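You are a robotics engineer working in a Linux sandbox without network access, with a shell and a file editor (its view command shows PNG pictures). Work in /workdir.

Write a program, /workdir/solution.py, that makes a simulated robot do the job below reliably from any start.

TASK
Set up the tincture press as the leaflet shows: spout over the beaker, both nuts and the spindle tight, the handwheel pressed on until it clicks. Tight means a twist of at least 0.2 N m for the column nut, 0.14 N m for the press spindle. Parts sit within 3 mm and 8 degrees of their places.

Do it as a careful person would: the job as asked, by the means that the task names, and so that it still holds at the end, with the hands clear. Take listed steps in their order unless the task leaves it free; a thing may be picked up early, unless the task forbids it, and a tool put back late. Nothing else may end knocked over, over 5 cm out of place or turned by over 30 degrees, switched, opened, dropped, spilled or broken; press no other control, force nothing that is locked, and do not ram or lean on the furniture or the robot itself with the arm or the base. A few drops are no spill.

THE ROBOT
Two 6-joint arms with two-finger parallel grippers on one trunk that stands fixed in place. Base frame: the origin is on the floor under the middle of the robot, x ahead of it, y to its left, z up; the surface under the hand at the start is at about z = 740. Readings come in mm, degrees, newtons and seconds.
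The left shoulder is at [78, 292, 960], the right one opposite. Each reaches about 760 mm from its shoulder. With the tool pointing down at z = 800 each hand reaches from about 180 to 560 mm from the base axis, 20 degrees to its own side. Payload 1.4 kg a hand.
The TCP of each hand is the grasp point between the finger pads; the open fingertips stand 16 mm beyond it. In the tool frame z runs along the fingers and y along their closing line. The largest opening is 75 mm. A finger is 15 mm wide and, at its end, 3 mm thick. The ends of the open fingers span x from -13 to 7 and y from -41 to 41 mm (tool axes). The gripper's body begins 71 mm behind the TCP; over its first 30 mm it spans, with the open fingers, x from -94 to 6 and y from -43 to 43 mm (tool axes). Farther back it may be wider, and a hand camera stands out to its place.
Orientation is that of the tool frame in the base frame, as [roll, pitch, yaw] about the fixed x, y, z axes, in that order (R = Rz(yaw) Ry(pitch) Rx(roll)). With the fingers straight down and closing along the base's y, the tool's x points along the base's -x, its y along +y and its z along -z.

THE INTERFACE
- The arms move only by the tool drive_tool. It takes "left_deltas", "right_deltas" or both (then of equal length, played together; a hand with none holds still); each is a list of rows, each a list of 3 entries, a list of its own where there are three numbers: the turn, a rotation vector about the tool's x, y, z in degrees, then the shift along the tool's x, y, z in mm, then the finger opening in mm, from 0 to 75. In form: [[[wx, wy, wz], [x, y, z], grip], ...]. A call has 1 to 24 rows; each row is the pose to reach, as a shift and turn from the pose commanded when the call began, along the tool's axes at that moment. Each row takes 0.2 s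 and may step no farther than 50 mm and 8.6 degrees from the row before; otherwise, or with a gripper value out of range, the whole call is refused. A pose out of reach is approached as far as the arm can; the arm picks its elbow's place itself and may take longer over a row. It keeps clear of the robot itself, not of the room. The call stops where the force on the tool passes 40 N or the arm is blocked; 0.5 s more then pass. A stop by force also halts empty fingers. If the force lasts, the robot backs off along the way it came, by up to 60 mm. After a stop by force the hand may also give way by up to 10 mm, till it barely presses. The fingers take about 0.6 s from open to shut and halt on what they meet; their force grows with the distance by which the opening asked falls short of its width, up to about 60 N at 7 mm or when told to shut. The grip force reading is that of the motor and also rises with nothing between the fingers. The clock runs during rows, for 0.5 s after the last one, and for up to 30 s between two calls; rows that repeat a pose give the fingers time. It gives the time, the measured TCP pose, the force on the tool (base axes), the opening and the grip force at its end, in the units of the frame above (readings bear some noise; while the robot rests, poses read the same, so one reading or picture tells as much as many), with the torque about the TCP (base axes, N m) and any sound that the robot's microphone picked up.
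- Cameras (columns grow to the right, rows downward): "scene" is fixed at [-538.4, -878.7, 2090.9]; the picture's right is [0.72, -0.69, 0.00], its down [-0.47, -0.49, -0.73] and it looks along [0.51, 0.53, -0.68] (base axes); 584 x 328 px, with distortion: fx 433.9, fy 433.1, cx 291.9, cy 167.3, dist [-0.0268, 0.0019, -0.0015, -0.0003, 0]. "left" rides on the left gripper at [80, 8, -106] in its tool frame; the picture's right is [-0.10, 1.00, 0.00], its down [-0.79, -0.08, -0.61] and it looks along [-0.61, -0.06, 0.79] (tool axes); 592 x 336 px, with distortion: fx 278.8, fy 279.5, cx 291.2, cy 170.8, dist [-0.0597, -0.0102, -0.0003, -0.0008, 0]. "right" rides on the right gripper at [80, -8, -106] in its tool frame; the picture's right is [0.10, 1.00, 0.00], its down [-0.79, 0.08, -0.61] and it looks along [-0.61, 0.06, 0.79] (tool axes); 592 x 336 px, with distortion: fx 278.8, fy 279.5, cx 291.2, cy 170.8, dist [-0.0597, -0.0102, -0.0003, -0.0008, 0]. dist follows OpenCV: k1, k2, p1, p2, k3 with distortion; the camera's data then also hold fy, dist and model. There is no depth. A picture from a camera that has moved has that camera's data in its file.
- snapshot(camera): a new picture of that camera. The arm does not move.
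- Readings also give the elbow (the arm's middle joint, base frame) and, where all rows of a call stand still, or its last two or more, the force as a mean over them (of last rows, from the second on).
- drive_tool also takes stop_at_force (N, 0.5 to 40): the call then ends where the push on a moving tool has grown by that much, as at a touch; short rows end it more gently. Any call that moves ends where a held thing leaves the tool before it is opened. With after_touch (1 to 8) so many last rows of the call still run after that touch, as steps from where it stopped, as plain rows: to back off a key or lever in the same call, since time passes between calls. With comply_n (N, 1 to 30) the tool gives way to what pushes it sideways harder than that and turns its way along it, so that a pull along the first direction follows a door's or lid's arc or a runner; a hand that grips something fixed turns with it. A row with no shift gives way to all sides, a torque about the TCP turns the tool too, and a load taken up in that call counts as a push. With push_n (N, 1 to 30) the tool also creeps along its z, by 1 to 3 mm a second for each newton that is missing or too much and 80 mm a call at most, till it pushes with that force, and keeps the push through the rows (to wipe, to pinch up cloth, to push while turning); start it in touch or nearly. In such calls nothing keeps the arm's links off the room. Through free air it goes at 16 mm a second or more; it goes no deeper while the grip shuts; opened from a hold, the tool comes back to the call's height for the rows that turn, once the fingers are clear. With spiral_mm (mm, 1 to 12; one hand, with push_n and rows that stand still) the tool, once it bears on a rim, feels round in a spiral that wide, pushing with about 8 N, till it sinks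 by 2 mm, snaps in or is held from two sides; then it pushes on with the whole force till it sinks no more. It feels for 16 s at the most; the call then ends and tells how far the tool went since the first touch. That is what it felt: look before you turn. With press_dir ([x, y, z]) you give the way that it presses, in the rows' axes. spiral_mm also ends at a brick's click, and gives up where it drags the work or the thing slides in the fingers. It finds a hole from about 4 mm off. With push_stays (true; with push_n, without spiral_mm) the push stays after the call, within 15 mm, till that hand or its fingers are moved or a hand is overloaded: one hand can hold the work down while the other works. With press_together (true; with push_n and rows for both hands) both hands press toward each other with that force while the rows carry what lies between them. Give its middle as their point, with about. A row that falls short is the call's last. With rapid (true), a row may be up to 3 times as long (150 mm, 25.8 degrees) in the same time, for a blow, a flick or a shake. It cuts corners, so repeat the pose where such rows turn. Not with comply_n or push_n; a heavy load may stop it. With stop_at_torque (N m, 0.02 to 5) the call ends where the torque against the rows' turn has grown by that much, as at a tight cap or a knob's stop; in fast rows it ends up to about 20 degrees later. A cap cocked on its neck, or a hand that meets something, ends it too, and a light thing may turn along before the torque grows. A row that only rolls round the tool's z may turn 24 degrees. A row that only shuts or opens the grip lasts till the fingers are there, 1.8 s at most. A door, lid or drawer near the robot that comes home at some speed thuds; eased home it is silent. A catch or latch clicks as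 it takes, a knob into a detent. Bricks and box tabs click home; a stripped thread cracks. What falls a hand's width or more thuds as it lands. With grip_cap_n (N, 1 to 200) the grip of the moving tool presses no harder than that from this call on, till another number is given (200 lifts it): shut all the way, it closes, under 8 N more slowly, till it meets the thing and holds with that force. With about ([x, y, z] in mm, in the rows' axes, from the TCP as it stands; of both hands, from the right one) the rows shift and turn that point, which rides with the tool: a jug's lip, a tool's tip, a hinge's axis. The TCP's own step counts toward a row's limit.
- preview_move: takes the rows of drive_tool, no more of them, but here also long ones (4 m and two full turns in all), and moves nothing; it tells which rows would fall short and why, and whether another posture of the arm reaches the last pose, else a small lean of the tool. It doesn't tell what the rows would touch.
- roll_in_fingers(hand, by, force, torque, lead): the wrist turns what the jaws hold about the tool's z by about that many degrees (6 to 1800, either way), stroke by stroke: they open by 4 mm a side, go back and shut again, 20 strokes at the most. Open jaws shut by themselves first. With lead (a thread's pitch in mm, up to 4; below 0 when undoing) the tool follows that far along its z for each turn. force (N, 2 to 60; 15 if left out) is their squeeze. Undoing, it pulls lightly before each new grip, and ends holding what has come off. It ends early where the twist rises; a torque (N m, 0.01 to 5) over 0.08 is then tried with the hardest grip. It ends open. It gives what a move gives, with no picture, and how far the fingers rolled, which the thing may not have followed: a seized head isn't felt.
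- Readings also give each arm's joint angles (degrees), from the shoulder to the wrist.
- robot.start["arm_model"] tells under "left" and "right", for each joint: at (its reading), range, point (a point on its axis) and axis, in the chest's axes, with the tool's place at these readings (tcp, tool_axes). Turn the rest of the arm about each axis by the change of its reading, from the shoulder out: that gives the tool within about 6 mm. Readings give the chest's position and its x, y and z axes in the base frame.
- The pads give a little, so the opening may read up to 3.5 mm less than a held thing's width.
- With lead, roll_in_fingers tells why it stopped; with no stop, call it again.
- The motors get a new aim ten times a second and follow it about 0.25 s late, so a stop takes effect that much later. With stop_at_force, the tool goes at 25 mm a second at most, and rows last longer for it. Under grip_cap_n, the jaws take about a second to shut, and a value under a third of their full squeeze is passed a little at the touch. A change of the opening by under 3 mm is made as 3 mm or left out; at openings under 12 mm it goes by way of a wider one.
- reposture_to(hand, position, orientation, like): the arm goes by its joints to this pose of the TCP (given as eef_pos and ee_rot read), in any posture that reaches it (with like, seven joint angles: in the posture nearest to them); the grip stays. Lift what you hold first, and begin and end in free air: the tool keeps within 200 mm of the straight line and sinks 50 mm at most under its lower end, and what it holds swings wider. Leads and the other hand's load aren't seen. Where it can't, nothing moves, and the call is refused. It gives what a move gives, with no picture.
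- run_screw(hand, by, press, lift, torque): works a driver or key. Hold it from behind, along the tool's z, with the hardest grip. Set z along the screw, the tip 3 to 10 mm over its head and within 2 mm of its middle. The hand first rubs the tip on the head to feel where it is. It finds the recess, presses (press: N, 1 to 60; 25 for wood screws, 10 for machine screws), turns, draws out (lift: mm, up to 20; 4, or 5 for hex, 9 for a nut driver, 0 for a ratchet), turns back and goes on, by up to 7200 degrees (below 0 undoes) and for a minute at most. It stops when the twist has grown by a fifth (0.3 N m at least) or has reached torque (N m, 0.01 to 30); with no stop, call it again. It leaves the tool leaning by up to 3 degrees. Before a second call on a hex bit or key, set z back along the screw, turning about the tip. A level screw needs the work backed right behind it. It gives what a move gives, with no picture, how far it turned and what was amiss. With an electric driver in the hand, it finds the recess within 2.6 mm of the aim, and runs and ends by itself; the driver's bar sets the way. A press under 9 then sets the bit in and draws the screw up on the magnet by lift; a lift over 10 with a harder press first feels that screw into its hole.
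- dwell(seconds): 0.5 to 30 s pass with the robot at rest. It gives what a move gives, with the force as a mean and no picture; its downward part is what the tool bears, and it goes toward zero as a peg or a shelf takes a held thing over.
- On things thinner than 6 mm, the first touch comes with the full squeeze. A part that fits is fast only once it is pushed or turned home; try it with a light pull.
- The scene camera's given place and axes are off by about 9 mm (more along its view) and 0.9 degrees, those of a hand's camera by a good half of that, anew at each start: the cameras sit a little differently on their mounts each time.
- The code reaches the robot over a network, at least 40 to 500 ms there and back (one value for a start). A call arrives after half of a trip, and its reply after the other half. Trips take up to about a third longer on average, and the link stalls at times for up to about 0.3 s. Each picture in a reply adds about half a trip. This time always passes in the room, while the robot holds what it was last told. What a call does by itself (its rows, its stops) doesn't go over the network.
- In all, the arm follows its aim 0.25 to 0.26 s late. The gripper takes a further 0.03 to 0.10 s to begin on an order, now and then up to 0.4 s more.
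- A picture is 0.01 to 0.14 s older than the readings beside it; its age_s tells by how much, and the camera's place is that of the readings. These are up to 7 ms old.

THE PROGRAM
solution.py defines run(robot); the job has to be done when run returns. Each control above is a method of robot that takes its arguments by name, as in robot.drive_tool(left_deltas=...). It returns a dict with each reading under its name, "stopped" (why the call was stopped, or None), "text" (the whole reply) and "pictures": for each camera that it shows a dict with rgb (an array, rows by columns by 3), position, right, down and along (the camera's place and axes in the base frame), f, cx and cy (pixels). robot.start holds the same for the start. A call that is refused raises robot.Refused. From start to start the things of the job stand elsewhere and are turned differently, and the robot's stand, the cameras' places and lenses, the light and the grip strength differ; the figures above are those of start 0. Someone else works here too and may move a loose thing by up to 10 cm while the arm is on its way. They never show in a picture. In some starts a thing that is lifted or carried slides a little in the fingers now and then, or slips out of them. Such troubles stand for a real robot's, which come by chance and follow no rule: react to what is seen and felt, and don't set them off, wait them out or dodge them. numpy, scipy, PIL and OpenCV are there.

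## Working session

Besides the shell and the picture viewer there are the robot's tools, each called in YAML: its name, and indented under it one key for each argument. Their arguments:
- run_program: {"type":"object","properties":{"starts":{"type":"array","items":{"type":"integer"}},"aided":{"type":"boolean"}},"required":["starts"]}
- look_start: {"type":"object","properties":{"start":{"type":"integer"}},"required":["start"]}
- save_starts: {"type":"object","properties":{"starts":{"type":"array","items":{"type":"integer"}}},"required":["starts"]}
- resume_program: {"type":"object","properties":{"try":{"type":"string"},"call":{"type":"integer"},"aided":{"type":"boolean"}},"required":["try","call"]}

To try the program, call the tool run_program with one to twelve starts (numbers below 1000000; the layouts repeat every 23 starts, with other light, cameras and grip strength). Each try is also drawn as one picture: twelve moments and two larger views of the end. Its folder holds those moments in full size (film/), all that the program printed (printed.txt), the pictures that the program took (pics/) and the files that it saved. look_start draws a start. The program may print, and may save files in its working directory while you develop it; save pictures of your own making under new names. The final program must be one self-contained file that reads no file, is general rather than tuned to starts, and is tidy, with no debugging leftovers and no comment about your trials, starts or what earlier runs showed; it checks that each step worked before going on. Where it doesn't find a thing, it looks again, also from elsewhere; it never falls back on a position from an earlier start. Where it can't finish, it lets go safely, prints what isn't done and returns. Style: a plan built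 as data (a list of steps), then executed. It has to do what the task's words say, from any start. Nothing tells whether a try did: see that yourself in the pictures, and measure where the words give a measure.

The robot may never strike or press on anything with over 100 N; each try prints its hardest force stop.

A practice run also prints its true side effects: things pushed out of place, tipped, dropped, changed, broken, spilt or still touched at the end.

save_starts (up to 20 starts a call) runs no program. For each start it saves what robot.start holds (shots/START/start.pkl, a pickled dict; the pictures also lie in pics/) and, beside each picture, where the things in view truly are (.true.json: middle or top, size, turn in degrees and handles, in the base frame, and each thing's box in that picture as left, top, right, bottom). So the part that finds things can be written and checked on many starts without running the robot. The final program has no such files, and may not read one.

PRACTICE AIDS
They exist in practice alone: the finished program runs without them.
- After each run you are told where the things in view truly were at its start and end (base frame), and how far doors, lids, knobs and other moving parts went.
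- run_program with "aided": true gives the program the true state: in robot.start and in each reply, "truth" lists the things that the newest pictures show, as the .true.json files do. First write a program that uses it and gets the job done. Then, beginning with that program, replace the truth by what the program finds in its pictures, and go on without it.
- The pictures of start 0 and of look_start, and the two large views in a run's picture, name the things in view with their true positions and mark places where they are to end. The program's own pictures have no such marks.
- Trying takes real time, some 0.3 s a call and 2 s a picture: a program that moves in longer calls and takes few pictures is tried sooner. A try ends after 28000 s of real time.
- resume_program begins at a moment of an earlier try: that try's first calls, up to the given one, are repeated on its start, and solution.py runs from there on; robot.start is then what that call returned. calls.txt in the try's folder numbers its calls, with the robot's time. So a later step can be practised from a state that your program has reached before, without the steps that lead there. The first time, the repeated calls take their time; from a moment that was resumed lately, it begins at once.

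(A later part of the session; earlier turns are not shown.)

```bash
cd /workdir && cat src/c_vision.py src/d_arms.py
```

```text
# ---------------------------------------------------------------- pictures and model fitting

PLAY = np.array([0.2, 0.15, 0.2, 0.25, 0.35, 0.2])


def offset_prior(side):
    """The joints' true angles differ from the readings in ways that turn the hand more than they shift it."""
    q = np.array([0.0, 16, 82, 82, 90, 0])
    J = twists(side, q, forward(side, q)[:3, 3]) / np.array([2.5, 2.5, 2.5, 2, 1.7, 3])[:, None]
    return J.T @ J


def picture_pose(picture):
    return pose(np.c_[picture["right"], picture["down"], picture["along"]], picture["position"])


def screw_motion(x):
    return pose(rot(x[3:]), x[:3])


@dataclass(eq=False)
class Stance:
    """An arm at rest: its joints as read, and by how much they truly differ just now."""
    arm: object
    joints: np.ndarray
    opening: float
    play: np.ndarray = field(default_factory=lambda: np.zeros(6))

    def true_joints(self):
        return self.joints + self.arm.offset + self.play

    def tool(self):
        return forward(self.arm.side, self.true_joints())

    def hulls(self):
        """Convex pieces of the whole arm, in the base frame."""
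        points, _, tool = chain(self.arm.side, self.true_joints())
        cube = grid(*[(-1.0, 1.0)] * 3)
        links = [np.vstack([a + cube * r, b + cube * r]) for a, b, r in zip(points[1:4], points[2:5], (56, 44, 36))]
        own = gripper_hulls(self.arm.side, self.opening) + [grid([-94, 6], [-48, 48], [-170, -71]),
                                                            grid([0, 95], [-22, 22], [-130, -92])]
        return links, [apply(tool, hull) for hull in own]


@dataclass(eq=False)
class Thing:
    """A part. `local` is its pose on its parent: the table (None), another thing, or an arm."""
    kind: str
    local: np.ndarray
    parent: object = None
    spread: tuple = (6, 6, 0, 0, 0, 6)
    support: float = 0.0

    @property
    def shape(self):
        return SHAPES[self.kind]

    @property
    def pose(self):
        return self.local if self.parent is None else self.parent.pose @ self.local

    @property
    def position(self):
        return self.pose[:3, 3]

    @property
    def middle(self):
        return apply(self.pose, self.shape.middle)

    def attach(self, parent, spread):
        self.local = self.pose if parent is None else inverse(parent.pose) @ self.pose
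        self.parent, self.spread = parent, spread


class View:
    """A picture from a hand's camera."""

    def __init__(self, picture, stance):
        self.stance, self.arm, self.rgb = stance, stance.arm, picture["rgb"]
        self.image = cv2.GaussianBlur(self.rgb.astype(np.float32), (0, 0), 0.6)
        self.focal = np.array([picture["f"], picture.get("fy", picture["f"])])
        self.centre = np.array([picture["cx"], picture["cy"]])
        self.lens = picture.get("dist", [0.0] * 5)
        self.size = np.array(self.rgb.shape[1::-1])
        self.covered = np.zeros(self.rgb.shape[:2], np.uint8)
        self.edge_maps = {}

    def camera(self):
        return self.stance.tool() @ self.arm.mount

    def project(self, points):
        """Pixels of points given in the camera's frame."""
        z = np.maximum(points[..., 2], 1.0)
        x, y = points[..., 0] / z, points[..., 1] / z
        r = np.minimum(x * x + y * y, 2.4)
        k1, k2, p1, p2, k3 = self.lens
        gain = 1 + r * (k1 + r * (k2 + r * k3))
        return np.stack([x * gain + 2 * p1 * x * y + p2 * (r + 2 * x * x),
                         y * gain + p1 * (r + 2 * y * y) + 2 * p2 * x * y], -1) * self.focal + self.centre

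    def pixels(self, points):
        return self.project(apply(inverse(self.camera()), points))

    def cover_robot(self, other=None):
        """Marks what the gripper and the arms hide."""
        self.covered[:] = 0
        to_camera = inverse(self.camera())
        hulls = [apply(self.stance.tool(), hull) for hull in gripper_hulls(self.arm.side, self.stance.opening)]
        hulls += self.stance.hulls()[0][:1] + (sum(other.hulls(), []) if other else [])
        for hull in hulls:
            points = apply(to_camera, hull)
            if points[:, 2].max() > 10:
                points[:, 2] = np.maximum(points[:, 2], 10)
                corners = np.clip(self.project(points), -5000, 5000).round().astype(np.int32)
                cv2.fillConvexPoly(self.covered, cv2.convexHull(corners), 1)
        self.covered = cv2.dilate(self.covered, np.ones((7, 7), np.uint8))

    def index(self, uv):
        ij = np.clip(uv + 0.5, 0, self.size - 1).astype(int)
        return ij[..., 1], ij[..., 0]

    def shows(self, uv):
        return (uv > 3).all(-1) & (uv < self.size - 4).all(-1) & (self.covered[self.index(uv)] == 0)

    def sample(self, uv, image=None):
        image = self.image if image is None else image
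        found = cv2.remap(image, uv.reshape(len(uv), -1, 2).astype(np.float32), None, cv2.INTER_LINEAR,
                          borderMode=cv2.BORDER_REPLICATE)
        return found.reshape(uv.shape[:-1] + image.shape[2:])

    def linearise(self, to_camera, points, directions):
        """Pixels of edge points, the edges' normals, and how the pixels move with the points."""
        local = apply(to_camera, points)
        uv = self.project(local)
        moves = (self.project(local[:, None] + 0.05 * to_camera[:3, :3].T) - uv[:, None]) / 0.05
        along = np.einsum("nik,ni->nk", moves, directions)
        along /= np.linalg.norm(along, axis=1, keepdims=True) + 1e-9
        return uv, along[:, ::-1] * [1, -1], moves

    def find_edges(self, uv, normals, wire, reach):
        """How far along its normal each edge lies from where it is expected, and how clear it is."""
        steps = np.arange(-reach - 2, reach + 2.01, 0.5)
        along = normals[:, ::-1] * [1, -1]
        profile = self.sample(uv[:, None, None] + steps[:, None, None] * normals[:, None, None]
                              + np.array([-1.5, 0, 1.5])[:, None] * along[:, None, None]).mean(2)
        step_edge = np.linalg.norm(profile[:, 5:-3] - profile[:, 3:-5], axis=2)
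        line = 0.6 * np.linalg.norm(profile[:, 4:-4] - (profile[:, 8:] + profile[:, :-8]) / 2, axis=2)
        strength, steps = np.where(wire[:, None], line, step_edge), steps[4:-4]
        peak = np.zeros(strength.shape, bool)
        peak[:, 1:-1] = (strength[:, 1:-1] >= strength[:, :-2]) & (strength[:, 1:-1] > strength[:, 2:])
        best = np.clip((np.sqrt(strength) * peak * np.exp(-(steps / reach) ** 2)).argmax(1), 1, len(steps) - 2)
        rows = np.arange(len(best))
        a, b, c = strength[rows, best - 1], strength[rows, best], strength[rows, best + 1]
        shift = steps[best] + 0.25 * (a - c) / np.minimum(a - 2 * b + c, -1e-6) * peak[rows, best]
        return shift, np.clip((b / (3 + 0.05 * profile.mean((1, 2))) - 0.7) / 1.5, 0, 1) * peak[rows, best]

    def edge_score(self, uv, normals, blur):
        """How much the picture looks like an edge with that normal near those pixels, up to 1."""
        if blur not in self.edge_maps:
            smooth = cv2.GaussianBlur(self.image, (0, 0), 0.7)
            level = 8 * (2 + 0.04 * cv2.GaussianBlur(smooth.mean(2), (0, 0), 3))
            gx, gy = cv2.Sobel(smooth, -1, 1, 0), cv2.Sobel(smooth, -1, 0, 1)
            xx, xy, yy = ((a * b).sum(2) / level ** 2 for a, b in ((gx, gx), (gx, gy), (gy, gy)))
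            power = [xx * c * c + 2 * xy * c * s + yy * s * s for c, s, _ in map(heading, np.arange(8) * 22.5)]
            maps = np.array([p / (1 + p) for p in power], np.float32)
            maps = (maps - 0.8 * np.roll(maps, 4, 0)) * (self.covered == 0)
            maps = np.array([cv2.GaussianBlur(m, (0, 0), blur) for m in maps])
            maps[:, [0, -1]] = maps[:, :, [0, -1]] = 0
            self.edge_maps[blur] = (maps * 120).astype(np.int8)
        sector = np.round(np.arctan2(normals[..., 1], normals[..., 0]) * 8 / math.pi).astype(int) % 8
        return self.edge_maps[blur][(sector, *self.index(uv))] / np.float32(120)

    def outline(self, thing, others=()):
        """The edges of a thing that this view should show, in the thing's own frame."""
        camera, T = self.camera(), thing.pose
        eye = camera[:3, 3]
        points, directions, wire = thing.shape.outline(apply(inverse(T), eye))
        world = apply(T, points)
        local = apply(inverse(camera), world)
        seen = (local[:, 2] > 30) & self.shows(self.project(local))
        sight = thing.middle - eye
        for other in [thing] + [other for other in others if other is not thing]:
            to_other = other.middle - eye
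            aside = norm(to_other - sight * np.clip(to_other @ sight / (sight @ sight), 0, 1))
            if seen.any() and aside < thing.shape.radius + other.shape.radius:
                to_local = inverse(other.pose)
                seen[seen] = ~other.shape.hides(apply(to_local, eye), apply(to_local, world[seen]))
        return points[seen], directions[seen], wire[seen]


def find_mount(views, nominal):
    """Where the camera truly sits on the gripper, from the outline of the fingers."""
    side = views[0].arm.side
    mirror = [1, SIGN[side], 1]

    def finger_points(view):
        lines = [(line.reshape(2, 3) + [0, np.sign(line[4]) * view.stance.opening / 2, 0]) * mirror
                 for line in FINGER_EDGES]
        return (np.concatenate(c) for c in zip(*[segment(a, b, norm(b - a) / 14.5) for a, b in lines]))

    def mount(x):
        return pose(rot(x[3:]) @ nominal[:3, :3], nominal[:3, 3] + x[:3])

    shifts = grid(span(14, 1), span(10, 1), span(14, 1))
    score = np.zeros(len(shifts))
    for view in views[:3]:
        points, directions = (column[::2] for column in finger_points(view))
        normals = view.linearise(inverse(nominal), points, directions)[1]
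        uv = view.project(apply(inverse(nominal), points - shifts[:, None]))
        grey = np.log(view.image.mean(2) + 15)
        contrast = view.sample(uv + 2 * normals, grey) - view.sample(uv - 2 * normals, grey)
        score += np.clip(contrast * SIGN[side] * np.repeat(FINGER_DARK_SIDE, 7), -0.6, 0.6).mean(1)
    x = np.r_[shifts[score.argmax()], 0, 0, 0]
    prior = np.array([5, 4, 5, 0.3, 0.3, 0.3]) ** -2.0
    for reach in (4, 3, 2, 2, 2):
        H, b = np.diag(prior), -prior * x
        for view in views:
            points, directions = finger_points(view)
            uv, normals, moves = view.linearise(inverse(mount(x)), points, directions)
            shift, clear = view.find_edges(uv, normals, np.zeros(len(uv), bool), reach)
            slope = np.einsum("nik,nk->ni", moves, normals)
            J = -np.c_[slope, np.radians(np.cross(points - mount(x)[:3, 3], slope))]
            weight = clear * view.shows(uv) / (1 + (shift / (0.2 * reach)) ** 2) * 8 / len(views)
            H, b = H + J.T @ (J * weight[:, None]), b + J.T @ (weight * shift)
        x = x + np.linalg.solve(H, b)
    return mount(x)


def search(views, things, others, half, step, turns=(0.0,), lifts=(0.0,), blur=1.5):
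    """Slides and turns things together over the table's plane to where their edges match best."""
    about = things[0].middle
    shifts = grid(span(half, step), span(half, step), lifts)
    scores = np.zeros((len(turns), len(shifts)))
    for view in views:
        to_camera = inverse(view.camera())
        for thing in things:
            points, directions, _ = view.outline(thing, others)
            every = 1 + len(points) // 120
            for k, angle in enumerate(turns if len(points) else ()):
                T = turned(thing.pose, angle, about)
                uv, normals, moves = view.linearise(to_camera, apply(T, points[::every]), directions[::every] @ T[:3, :3].T)
                scores[k] += every * view.edge_score(uv + np.einsum("si,nik->snk", shifts, moves), normals, blur).sum(1)
    scores *= 1 - 0.1 * (shifts ** 2).sum(1) / half ** 2
    k, s = np.unravel_index(scores.argmax(), scores.shape)
    return shifted(turned(np.eye(4), turns[k], about), shifts[s])


def fit(views, things, others=(), reaches=(4, 3, 2, 2), calibrate=False):
    """Adjusts the things' poses and the arms' errors until the modelled edges lie on the pictures' edges."""
    holders = [thing.parent.stance for thing in things if hasattr(thing.parent, "stance")]
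    stances = list(dict.fromkeys([view.stance for view in views] + holders))
    arms = list(dict.fromkeys(stance.arm for stance in stances)) if calibrate else []
    blocks = {key: slice(6 * k, 6 * k + 6) for k, key in enumerate(stances + arms + list(things))}
    prior = np.zeros((6 * len(blocks),) * 2)
    x = np.zeros(len(prior))
    for key, block in blocks.items():
        if key in stances:
            prior[block, block], x[block] = np.diag(PLAY ** -2.0), key.play
        elif key in arms:
            prior[block, block], x[block] = offset_prior(key.side), key.offset
        else:
            prior[block, block] = np.diag(np.maximum(key.spread, 1e-3) ** -2.0)
    outlines = [(view, thing, *view.outline(thing, others)) for view in views for thing in things]
    outlines = [entry for entry in outlines if len(entry[2]) >= 5]

    def influence(owner, about):
        """How each unknown shifts and turns `owner` at a point."""
        M = np.zeros((6, len(x)))
        if isinstance(owner, Thing):
            if owner in blocks:
                R = owner.pose[:3, :3]
                M[:, blocks[owner]] = np.block([[R, np.radians(np.cross(R.T, about - owner.middle)).T], [0 * R, R]])
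            return M + influence(getattr(owner.parent, "stance", owner.parent), about)
        for key in (owner, getattr(owner, "arm", None)):
            if key in blocks:
                M[:, blocks[key]] = twists(owner.arm.side, owner.true_joints(), about)
        return M

    for reach in reaches:
        H, b = prior.copy(), -prior @ x
        matched = {thing: np.array([0.0, 1e-6]) for thing in things}
        for view, thing, points, directions, wire in outlines:
            T, about = thing.pose, thing.middle
            world = apply(T, points)
            uv, normals, moves = view.linearise(inverse(view.camera()), world, directions @ T[:3, :3].T)
            shift, clear = view.find_edges(uv, normals, wire, reach)
            slope = np.einsum("nik,nk->ni", moves, normals)
            J = np.c_[slope, np.radians(np.cross(world - about, slope))]
            weight = clear / (1 + (shift / (0.3 * reach)) ** 2) * 2 / math.sqrt(1 + len(points) / 60)
            M = influence(thing, about) - influence(view.stance, about)
            H += M.T @ (J.T @ (J * weight[:, None])) @ M
            b += M.T @ (J.T @ (weight * shift))
            matched[thing] += [np.count_nonzero((clear > 0.2) & (np.abs(shift) < 1.2)), len(points)]
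        step = np.linalg.solve(H, b)
        x += step
        for key, block in blocks.items():
            if key in stances:
                key.play = x[block].copy()
            elif key in arms:
                key.offset = x[block].copy()
            else:
                key.local = key.local @ pose(p=key.shape.middle) @ screw_motion(step[block]) @ pose(p=-key.shape.middle)
                key.support = matched[key][0] / max(matched[key][1], 20)


# ---------------------------------------------------------------- the arms

STICTION = np.array([0.5, 1.2, 1.05, 1.15, 0.78, 0.72])
DRAG = np.array([0.25, 0.7, 0.65, 0.7, 0.5, 0.5])
SAG = np.array([0.0, 0.05, 0.27, 0.0, 0.0, 0.0])
ROWS = 24


class Setback(Exception):
    """A step did not turn out as meant."""


def read_joints(reply, side):
    R = Rotation.from_euler("xyz", reply[side + "_ee_rot"], degrees=True).as_matrix()
    q = solve(side, pose(R, reply[side + "_eef_pos"]))
    return np.delete(reply[side + "_joint angles"], 2) if q is None else q


def row_length(A, B, shift, turn):
    return max(norm(A[:3, 3] - B[:3, 3]) / shift, norm(rotvec(A[:3, :3].T @ B[:3, :3])) / turn)


class Arm:
    """One arm. Poses given to it are true ones; it allows for its joints' offsets and friction."""

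    def __init__(self, robot, side):
        self.robot, self.side = robot, side
        self.offset = np.zeros(6)
        self.stance = Stance(self, read_joints(robot.start, side), robot.start[side + "_opening"])
        self.aim, self.grip = self.stance.joints, 75.0
        self.nominal = self.mount = inverse(self.stance.tool()) @ picture_pose(robot.start["pictures"][side])
        self.other = self.held = self.reply = None

    @property
    def pose(self):
        return self.stance.tool()

    @property
    def joints(self):
        return self.stance.joints

    def take_in(self, reply):
        joints = read_joints(reply, self.side)
        kept = math.exp(-norm(joints - self.joints) / 40)
        self.stance = Stance(self, joints, reply[self.side + "_opening"], self.stance.play * kept)
        self.reply = reply

    def joints_for(self, T):
        q = solve(self.side, T)
        if slack(q) < -8:
            raise Setback("a pose is out of reach")
        return q - self.offset - self.stance.play

    def regain(self, q):
        """Gives the arm a known aim, as at the start or after a stop."""
        T = forward(self.side, q)
        self.take_in(self.robot.reposture_to(
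            hand=self.side, position=T[:3, 3].tolist(),
            orientation=Rotation.from_matrix(T[:3, :3]).as_euler("xyz", degrees=True).tolist()))
        self.aim = q

    def pace(self, waypoints, shift=45.0, turn=8.0):
        """Joint angles row by row along waypoints, easing in and out."""
        fine = np.vstack([waypoints[:1]] + [np.linspace(a, b, 2 + int(np.abs(b - a).max() / 3))[1:]
                                            for a, b in zip(waypoints, waypoints[1:])])
        poses = [forward(self.side, q) for q in fine]
        covered = np.cumsum([0] + [row_length(a, b, shift, turn) + 1e-6 for a, b in zip(poses, poses[1:])])
        steps = np.ones(math.ceil(covered[-1]) + (covered[-1] > 2))
        if covered[-1] > 2:
            steps[[0, -1]] = 0.5
        marks = np.cumsum(steps) / steps.sum() * covered[-1]
        return list(np.array([np.interp(marks, covered, column) for column in fine.T]).T)

    def line(self, poses, shift=45.0, turn=8.0, start=None):
        """Rows that take the tool along straight lines through the poses."""
        start = self.pose if start is None else start
        waypoints = [self.joints_for(start)]
        for A, B in zip([start] + poses, poses):
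            n = 1 + int(row_length(A, B, 15, 4))
            waypoints += [self.joints_for(between(A, B, (k + 1) / n)) for k in range(n)]
        return self.pace(np.array(waypoints), shift, turn)

    def led(self, rows):
        """Rows whose aims lead each moving joint by its friction."""
        rates = np.diff([self.joints] + rows, axis=0)
        return [q + SAG + DRAG * np.clip(rate / 0.15, -1, 1) for q, rate in zip(rows, rates)]

    @staticmethod
    def shaken(q, size=1.5, rows=9):
        """Rows that shake the joints less and less, so that friction holds none of them off its aim."""
        swings = np.linspace(size, 0.7, rows) * np.resize([1, 1, -1, -1], rows)
        return [q + SAG + k * STICTION * [1, 1, -1, 1, 1, 1] for k in swings] + [q + SAG]

    def run(self, rows, grips=None, **options):
        """Plays rows of joint angles, with an opening for each or one for all."""
        return drive({self: (rows, grips)}, **options)

    def rest(self, rows=2, grip=None):
        self.run([self.aim] * rows, grip)

    def look(self):
        picture = self.robot.snapshot(camera=self.side)["pictures"][self.side]
        self.stance.joints = solve(self.side, picture_pose(picture) @ inverse(self.nominal))
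        view = View(picture, self.stance)
        view.cover_robot(self.other.stance)
        return view


def drive(moves, **options):
    """Plays rows for one arm or both. Returns the sounds heard."""
    limits = (145, 25) if options.get("rapid") else (49, 8.5)
    plans = {}
    for arm, (rows, grips) in moves.items():
        grips = np.broadcast_to(arm.grip if grips is None else grips, len(rows))
        plan, last = [], arm.aim
        for q, grip in zip(rows, grips):
            q = np.clip(q, LOW + 0.3, HIGH - 0.3)
            n = max(1, math.ceil(row_length(forward(arm.side, last), forward(arm.side, q), *limits)))
            n += n > 1
            plan += [(last + (q - last) * (k + 1) / n, float(np.clip(grip, 0, 75))) for k in range(n)]
            last = q
        plans[arm] = plan
    count = max(map(len, plans.values()))
    text = ""
    for first in range(0, count, ROWS):
        deltas = {}
        for arm, plan in plans.items():
            part = (plan + plan[-1:] * (count - len(plan)))[first:first + ROWS]
            back = inverse(forward(arm.side, arm.aim))
            steps = [(back @ forward(arm.side, q), grip) for q, grip in part]
            deltas[arm.side + "_deltas"] = [[rotvec(D[:3, :3]).tolist(), D[:3, 3].tolist(), grip] for D, grip in steps]
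            arm.aim, arm.grip = part[-1]
        reply = arm.robot.drive_tool(**deltas, **options)
        text += reply["text"]
        for arm in plans:
            arm.take_in(reply)
        if reply["stopped"]:
            for arm in plans:
                arm.aim = arm.joints
            raise Setback(reply["stopped"])
    return text
```

```bash
cd /workdir && cat dev/exp.py dev/x1.py mk.sh dev/off.py dev/truth.py; ls runs; ls tmp | head -80
```

```text
import pickle,traceback
np.set_printoptions(precision=1,suppress=True,linewidth=200)
KIND={'press base':'base','small beaker':'beaker','drip pan':'pan','drain plate':'plate','press basket':'basket','herb bundle':'herb','press piston':'piston','pressure block':'block','crossbar':'bar','column nut':'nut','press spindle':'spindle','handwheel':'wheel','screw rest':'rest'}
OUT=open('notes.txt','w')
def note(*a): print(*a,file=OUT,flush=True)
class Spy:
    def __init__(s,r): s.r=r;s.start=r.start;s.Refused=r.Refused;s.n=0;s.truth={};s.t=0;s.see(r.start)
    def see(s,rep):
        tr=rep.get('truth') or []
        if isinstance(tr,dict):tr=tr.get('things',[])
        s.last=[t for t in tr if t['name'] in KIND] or getattr(s,'last',[])
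        for t in tr:
            if t['name'] in KIND:s.truth[(t['name'],tuple(t['centre'][:2]))]=t
    def __getattr__(s,name):
        def f(**k):
            rep=getattr(s.r,name)(**k);s.n+=1;s.see(rep);s.t=rep.get('time_s',s.t)
            extra=[l for l in rep['text'].split('\n') if l and not l.startswith(('left','right','time_s','chest'))]
            if extra and name!='snapshot':note('  #',s.n,name,' | '.join(extra)[:400])
            return rep
        return f
def true_things(tr):
    o=[]
    for t in tr:
        k=KIND[t['name']];x,y,z=t['centre'];yaw=t['yaw'];T=on_table(x,y,yaw)
        if k=='pan':T=T@pose(p=[0,11.6,0])
        if k=='spindle':T=pose(rot_z(yaw)@rot_y(-83),[x,y,751])@pose(p=[0,0,-42.5])
        o.append(Thing(k,T,spread=(.4,.4,0,0,0,.4)))
    return o
def align(V,things):
    for a in {v.arm for v in V}:
        q0=np.array([0.,16,82,82,90,0]);B=np.linalg.inv(twists(a.side,q0,forward(a.side,q0)[:3,3]))
        G=grid([0],span(3,3),[0],span(4.5,.9),span(3.6,.9),span(9,1))@B.T;sc=np.zeros(len(G))
        for v in V:
            d=[(t.pose,*v.outline(t,things)) for t in things if v.arm is a]
            if not sum(len(x[1]) for x in d):continue
            P=np.vstack([apply(x[0],x[1]) for x in d]);D=np.vstack([x[2]@x[0][:3,:3].T for x in d]);k=1+len(P)//80;P=P[::k];D=D[::k];uv,n,m=v.linearise(inverse(v.camera()),P,D)
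            pts,ax,_=chain(a.side,v.stance.true_joints());Jp=-np.radians(np.cross(ax[None],P[:,None]-pts[None]));Ju=np.einsum('nji,nik->njk',Jp,m)
            sc+=k*v.edge_score(uv+np.einsum('sj,njk->snk',G,Ju),n,2.5).sum(1)
        a.offset=a.offset+G[sc.argmax()]
def overlay(v,things,S=2,gam=.7):
    im=cv2.resize((255*(v.rgb/255.)**gam).astype(np.uint8),None,fx=S,fy=S,interpolation=cv2.INTER_CUBIC)
    for t in things:
        P,D,w=v.outline(t,W.things)
        if not len(P):continue
        T=t.pose;uv,n,m=v.linearise(inverse(v.camera()),apply(T,P),D@T[:3,:3].T);d,c=v.find_edges(uv,n,w,2)
        for p,ok in zip(uv,(c>.2)&(np.abs(d)<1.2)):cv2.circle(im,tuple(((p+.5)*S-.5).round().astype(int).tolist()),1,(0,255,0) if ok else (255,0,0),-1)
    return im[::-1,::-1]
class W: things=[];k=0
def keep(tag,views,things):
    for v in views:
        W.k+=1;cv2.imwrite(f'o{W.k:03d}_{tag}_{v.arm.side[0]}.jpg',overlay(v,things)[...,::-1])
    owner=lambda t:None if t.parent is None else getattr(t.parent,'side',None) or W.things.index(t.parent)
    pickle.dump(dict(tag=tag,n=W.r.n,views=[(v.arm.side,cv2.imencode('.png',v.rgb)[1]) for v in views],arms={a.side:(a.offset,a.mount,a.stance.joints,a.stance.play,a.stance.opening,a.aim,a.grip) for a in W.arms},things=[(t.kind,t.local,owner(t),t.spread) for t in W.things],truth=W.r.last),open(f's{W.k:03d}_{tag}.pkl','wb'))
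def setup(robot):
    W.r=r=Spy(robot);L,R=W.arms=[Arm(r,h) for h in SIGN];L.other,R.other=R,L;V=[]
    for a in W.arms:
        p=a.pose[:3,3];p[2]=max(p[2],995);a.regain(solve(a.side,hand_pose(p,0,8 if p[2]<1010 else 15)))
    for pair in (((337,460,-30,0),(337,-140,-30,0)),((380,300,-35,3),(380,-380,-60,8)),((260,330,10,0),(280,-340,0,0)),((337,140,25,0),(337,-460,30,0))):
        drive({a:(a.pace(np.array([a.aim,q]))+[q],None) for a,(x,y,yaw,pit) in zip(W.arms,pair) for q in [solve(a.side,hand_pose([x,y,1000],yaw,pit))]})
        V+=[L.look(),R.look()]
    for a in W.arms:a.mount=find_mount([v for v in V if v.arm is a],a.nominal)
    for i,v in enumerate(V):v.cover_robot(V[i^1].stance)
    W.things=true_things(r.truth.values());align(V,W.things);fit(V,W.things,W.things,(6,5,4,3),True);fit(V,W.things,W.things,(3,2,2),True)
    note('offsets',L.offset,R.offset);keep('survey',V[:1],W.things)
    return L,R
def restore(robot,path):
    d=pickle.load(open(path,'rb'));W.r=r=Spy(robot);r.n=d['n'];W.k=int(path.split('/')[-1][1:4]);W.arms=[]
    for h in SIGN:
        a=Arm.__new__(Arm);a.robot=r;a.side=h;a.offset,a.mount,j,play,op,a.aim,a.grip=d['arms'][h];a.stance=Stance(a,j,op,play);a.held=None;W.arms.append(a)
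        s=SIGN[h];al=np.array([-.6095,-.0597*s,.7905]);rt=np.array([-.0975*s,.9952,0]);al/=norm(al);rt-=al*(al@rt);rt/=norm(rt);a.nominal=pose(np.c_[rt,np.cross(al,rt),al],[79.5,7.4*s,-106.2])
    L,R=W.arms;L.other,R.other=R,L;W.things=[Thing(k,l,None,sp) for k,l,o,sp in d['things']]
    for t,x in zip(W.things,d['things']):
        t.parent=None if x[2] is None else W.things[x[2]] if isinstance(x[2],int) else L if x[2]=='left' else R
    return L,R
def get(k,i=0): return [t for t in W.things if t.kind==k][i]
def st(a,tag,T=None):
    note(tag,'#',W.r.n,'t',W.r.t,a.side[0],'at',a.pose[:3,3],'' if T is None else f'err {a.pose[:3,3]-T[:3,3]}','defl',a.aim-a.joints,'F',a.reply[a.side+'_ft_force'],a.reply[a.side+'_torque'],'open',a.stance.opening,a.reply[a.side+'_grasp_force'])
def jump(a,*poses,grip=None,hold=1):
    r=a.led(a.pace(np.array([a.joints]+[a.joints_for(T) for T in poses])));a.run(r+r[-1:]*hold,grip)
def glide(a,*poses,grip=None,shake=False,speed=20,hold=1,**k):
    r=a.line(list(poses),speed);l=a.led(r);return a.run(l+(a.shaken(r[-1]) if shake else l[-1:]*hold),grip,**k)
def see(tag,arms,things,half=6,lifts=(0,),**k):
    V=[a.look() for a in arms]
    for t in things:
        if half and not hasattr(t.parent,'side') and not isinstance(t.parent,Thing):
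            t.local=search(V,[t],W.things,half,half/6,lifts=lifts,**k)@t.local
    fit(V,things,W.things,(5,4,3,2,2));keep(tag,V,things)
    note('see',tag,'#',W.r.n,'k',W.k,*[f'{t.kind} {t.position} y{yaw_of(t.pose):.1f} t{tilt_of(t.pose):.1f} s{t.support:.2f}' for t in things],'| truth',*[f"{KIND[x['name']]} {x['centre']} y{x['yaw']} t{x['tilt']}" for x in W.r.last if KIND[x['name']] in [t.kind for t in things]])
    return V
def grab(a,t,at,yaw,pitch,width,lift=60,cap=200):
    G=lambda:hand_pose(apply(t.pose,at),yaw,pitch)
    t.spread=(6,6,0,0,0,6);jump(a,raised(G(),70),grip=min(75,width+22));see('hover',[a],[t],10)
    glide(a,G(),shake=True);st(a,'down',G());see('around',[a],[t],4)
    a.run([a.aim]*5,0,grip_cap_n=cap);st(a,'shut');t.attach(a,(2,2,1.5,2,2,3))
    if lift:
        glide(a,raised(a.pose,lift));see('held',[a],[t],0);note('  in hand',t.local[:3,3]);st(a,'lifted')
def guard(f):
    def run(robot):
        try:f(robot)
        except Exception:note(traceback.format_exc());print('EXC')
    return run
@guard
def run(robot):
    L,R=setup(robot);base=get('base');park={L:hand_pose([300,400,1000],0,10),R:hand_pose([280,-400,1000],0,10)}
    if base.position[1]<-200:
        Q0=[solve('left',hand_pose([450,200,1020],-20,30)),solve('right',hand_pose([430,-300,1030],20,25))];drive({a:(a.pace(np.array([a.aim,q])),None) for a,q in zip(W.arms,Q0)})
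        rng=np.random.default_rng();alt=lambda a,b,n:np.linspace(a,b,n)*(-1)**np.arange(n)
        V={1:alt(2.4,.8,8),2:alt(1.6,.7,8),3:np.linspace(1.6,.7,12)*np.cos(np.arange(12)*np.pi/2),4:np.linspace(1.5,.7,9)*np.resize([1,1,-1,-1],9),5:alt(2,1,4)}
        for v in range(6):
            E=[]
            for rep in range(4):
                Q=[q+rng.uniform(-2.5,2.5,6) for q in Q0]
                drive({a:(a.led([(a.joints+q)/2,q])+([q+SAG+k*STICTION*[1,1,-1,1,1,1] for k in V[v]]+[q+SAG] if v else a.led([(a.joints+q)/2,q])[-1:]),None) for a,q in zip(W.arms,Q)})
                E+=[np.r_[a.joints-q,forward(a.side,a.joints)[:3,3]-forward(a.side,q)[:3,3]] for a,q in zip(W.arms,Q)]
            note('dither',v,np.mean(E,0).round(2).tolist(),np.std(E,0).round(2).tolist())
        for k,at,yaw,w in (('wheel',[0,0,17],-25,58),('block',[0,0,18],35,44),('spindle',[0,0,65],-49,26)):
            t=get(k);home=t.pose.copy()
            if k=='spindle':yaw=wrap(bearing(t.pose[:3,2]));at=[5,0,65]
            jump(R,park[R]);grab(R,t,at,yaw,15,w,cap=30);G=home@inverse(t.local)
            jump(R,park[R],hand_pose([370,-130,1020],65,95));jump(L,hand_pose([400,20,1075],-85,45));see('under',[L,R],[t],0)
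            jump(L,hand_pose([390,30,1020],-85,60));see('under',[L],[t],0)
            jump(L,hand_pose([400,200,1050],-60,40));jump(R,park[R],raised(G,50));glide(R,raised(G,-2));R.rest(4,min(75,w+20));t.attach(None,t.spread);glide(R,raised(G,70))
    else:
        jump(L,park[L]);jump(R,park[R])
        T=hand_pose([430,-20+330,755],0,20);T[:3,3]=[520,330,755];jump(L,raised(T,80),grip=0);glide(L,raised(T,8),shake=True);st(L,'above',T)
        for d in (0,-5,-10,-20,-30,-15,0):
            q=L.joints_for(raised(T,d));L.run([q]+L.shaken(q));st(L,f'press {d}',T)
        glide(L,raised(T,120));jump(L,park[L],grip=75)
        base.spread=(6,6,0,0,0,6);a=L;c=apply(base.pose,[-72,22,150]);note('column',c)
        G=hand_pose(c,-35,40);jump(a,raised(shifted(G,-40*heading(-35)),60),grip=50);see('col',[a],[base],5)
        G=hand_pose(apply(base.pose,[-72,22,150]),-35,40);glide(a,G,shake=True);a.rest(5,0);st(a,'shut',G);see('col',[a],[base],5)
        def follow(tag,T,**k):
            rel=inverse(a.pose)@base.pose;glide(a,T,speed=8,hold=2,**k);st(a,tag,T);P=a.pose@rel;base.local=on_table(*P[:2,3],yaw_of(P));base.spread=(6,6,3,3,3,6);see(tag,[a],[base],12,turns=span(15,1.5))
        follow('pull',shifted(G,[-40,0,0]));follow('pull',shifted(G,[-80,0,0]));G=shifted(G,[-80,0,0])
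        for ang in (20,40,15):follow('turn',turned(G,ang,G[:3,3]))
        G=turned(G,15,G[:3,3]);follow('side',shifted(G,[0,50,0]));G=shifted(G,[0,50,0])
        for z in (10,20,30):follow('lift',raised(G,z))
        follow('down',G);a.rest(4,50);glide(a,raised(shifted(a.pose,-40*heading(-20)),70));jump(a,park[a]);see('end',[a],[base],12)
cat src/[a-d]_*.py dev/exp.py dev/$1.py > solution.py; python -m py_compile solution.py
import sys,glob,pickle,time;sys.path.insert(0,'/workdir/dev')
for f in sorted(glob.glob('/workdir/src/[a-e]_*.py')): exec(compile(open(f).read(),f,'exec'))
from truth import truth,load
from PIL import Image
import vis0
np.set_printoptions(precision=2,suppress=True,linewidth=220)
class FakeArm:
    def __init__(s,side): s.side=side;s.offset=np.zeros(6);s.nominal=s.mount=vis0.mount(side)
    @property
    def pose(s): return s.stance.tool()
def survey_views(folder,n=13):
    arms={h:FakeArm(h) for h in SIGN};V=[]
    for f in sorted(glob.glob(folder+'/pics/*.png'))[:n]:
        h=f.split('_')[-1][:-4]
        if h=='scene':continue
        p=load(f);a=arms[h];V.append(View(p,Stance(a,solve(h,picture_pose(p)@inverse(a.nominal)),74.9)))
    for a in arms.values():a.mount=find_mount([v for v in V if v.arm is a],a.nominal)
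    for i,v in enumerate(V):v.cover_robot(V[i^1].stance)
    return arms,V
def true_things(s):
    o=[]
    for k,x,y,yaw in truth(s):
        if k=='leaflet':continue
        T=on_table(x,y,yaw)
        if k=='pan':T=T@pose(p=[0,11.6,0])
        if k=='spindle':T=pose(rot_z(yaw)@SPR,[x,y,751])@pose(p=[0,0,-42.5])
        o.append(Thing(k,T))
    return o
SPR=rot_y(-83)
def overlay(v,things,S=2,others=None,gam=.7,cov=False):
    im=cv2.resize((255*(v.rgb/255.)**gam).astype(np.uint8),None,fx=S,fy=S,interpolation=cv2.INTER_CUBIC)
    if cov:
        for c in cv2.findContours(v.covered,cv2.RETR_LIST,cv2.CHAIN_APPROX_SIMPLE)[0]:cv2.polylines(im,[c*S],True,(255,255,0))
    for t in things:
        P,D,w=v.outline(t,things if others is None else others)
        if not len(P):continue
        T=t.pose;uv,n,m=v.linearise(inverse(v.camera()),apply(T,P),D@T[:3,:3].T);d,c=v.find_edges(uv,n,w,2)
        for p,ok in zip(uv,(c>.2)&(np.abs(d)<1.2)):cv2.circle(im,tuple(((p+.5)*S-.5).round().astype(int).tolist()),1,(0,255,0) if ok else (255,0,0),-1)
    return im[::-1,::-1]
def tile(ims,cols,out='tmp/a.png'):
    ims=list(ims)+[0*ims[0]]*(-len(ims)%cols);Image.fromarray(np.vstack([np.hstack(ims[i:i+cols]) for i in range(0,len(ims),cols)])).save(out)
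import json,glob,numpy as np
from PIL import Image
KIND={'press base':'base','small beaker':'beaker','drip pan':'pan','drain plate':'plate','press basket':'basket','herb bundle':'herb','press piston':'piston','pressure block':'block','crossbar':'bar','column nut':'nut','press spindle':'spindle','handwheel':'wheel','screw rest':'rest','leaflet':'leaflet'}
LEAF={0:(698,-18,-90),2:(791,173,-91),3:(794,-17,-88),5:(819,276,-88),8:(751,-132,-94),11:(772,-92,-96),13:(766,-229,-93),20:(793,128,-86)}
def truth(s):
    s%=23;T={}
    for c in ('scene','left','right'):
        for t in json.load(open(f'/workdir/shots/{s}/pics/000_{c}.true.json'))['things']:
            if t['name'] in KIND:T[(t['name'],tuple(t['centre']))]=(KIND[t['name']],t['centre'][0],t['centre'][1],t['yaw'])
    o=list(T.values())
    if s==19:o.append(('rest',588,-450,-90))
    if s in LEAF and not any(t[0]=='leaflet' for t in o):o.append(('leaflet',*LEAF[s]))
    return o
def load(f):
    d=json.load(open(f[:-4]+'.json'));d['rgb']=np.array(Image.open(f).convert('RGB'));return d
003_start1
004_start1
005_start11
006_start1
007_start1
008_start1
009_start1
009_start2
010_start0
010_start11
010_start13
010_start15
010_start18
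010_start19
010_start2
010_start20
010_start3
010_start5
010_start7
010_start8
011_start17
011_start6
a.png
b.png
ba.pkl
cal.pkl
t.py
tab.py
top.txt
```

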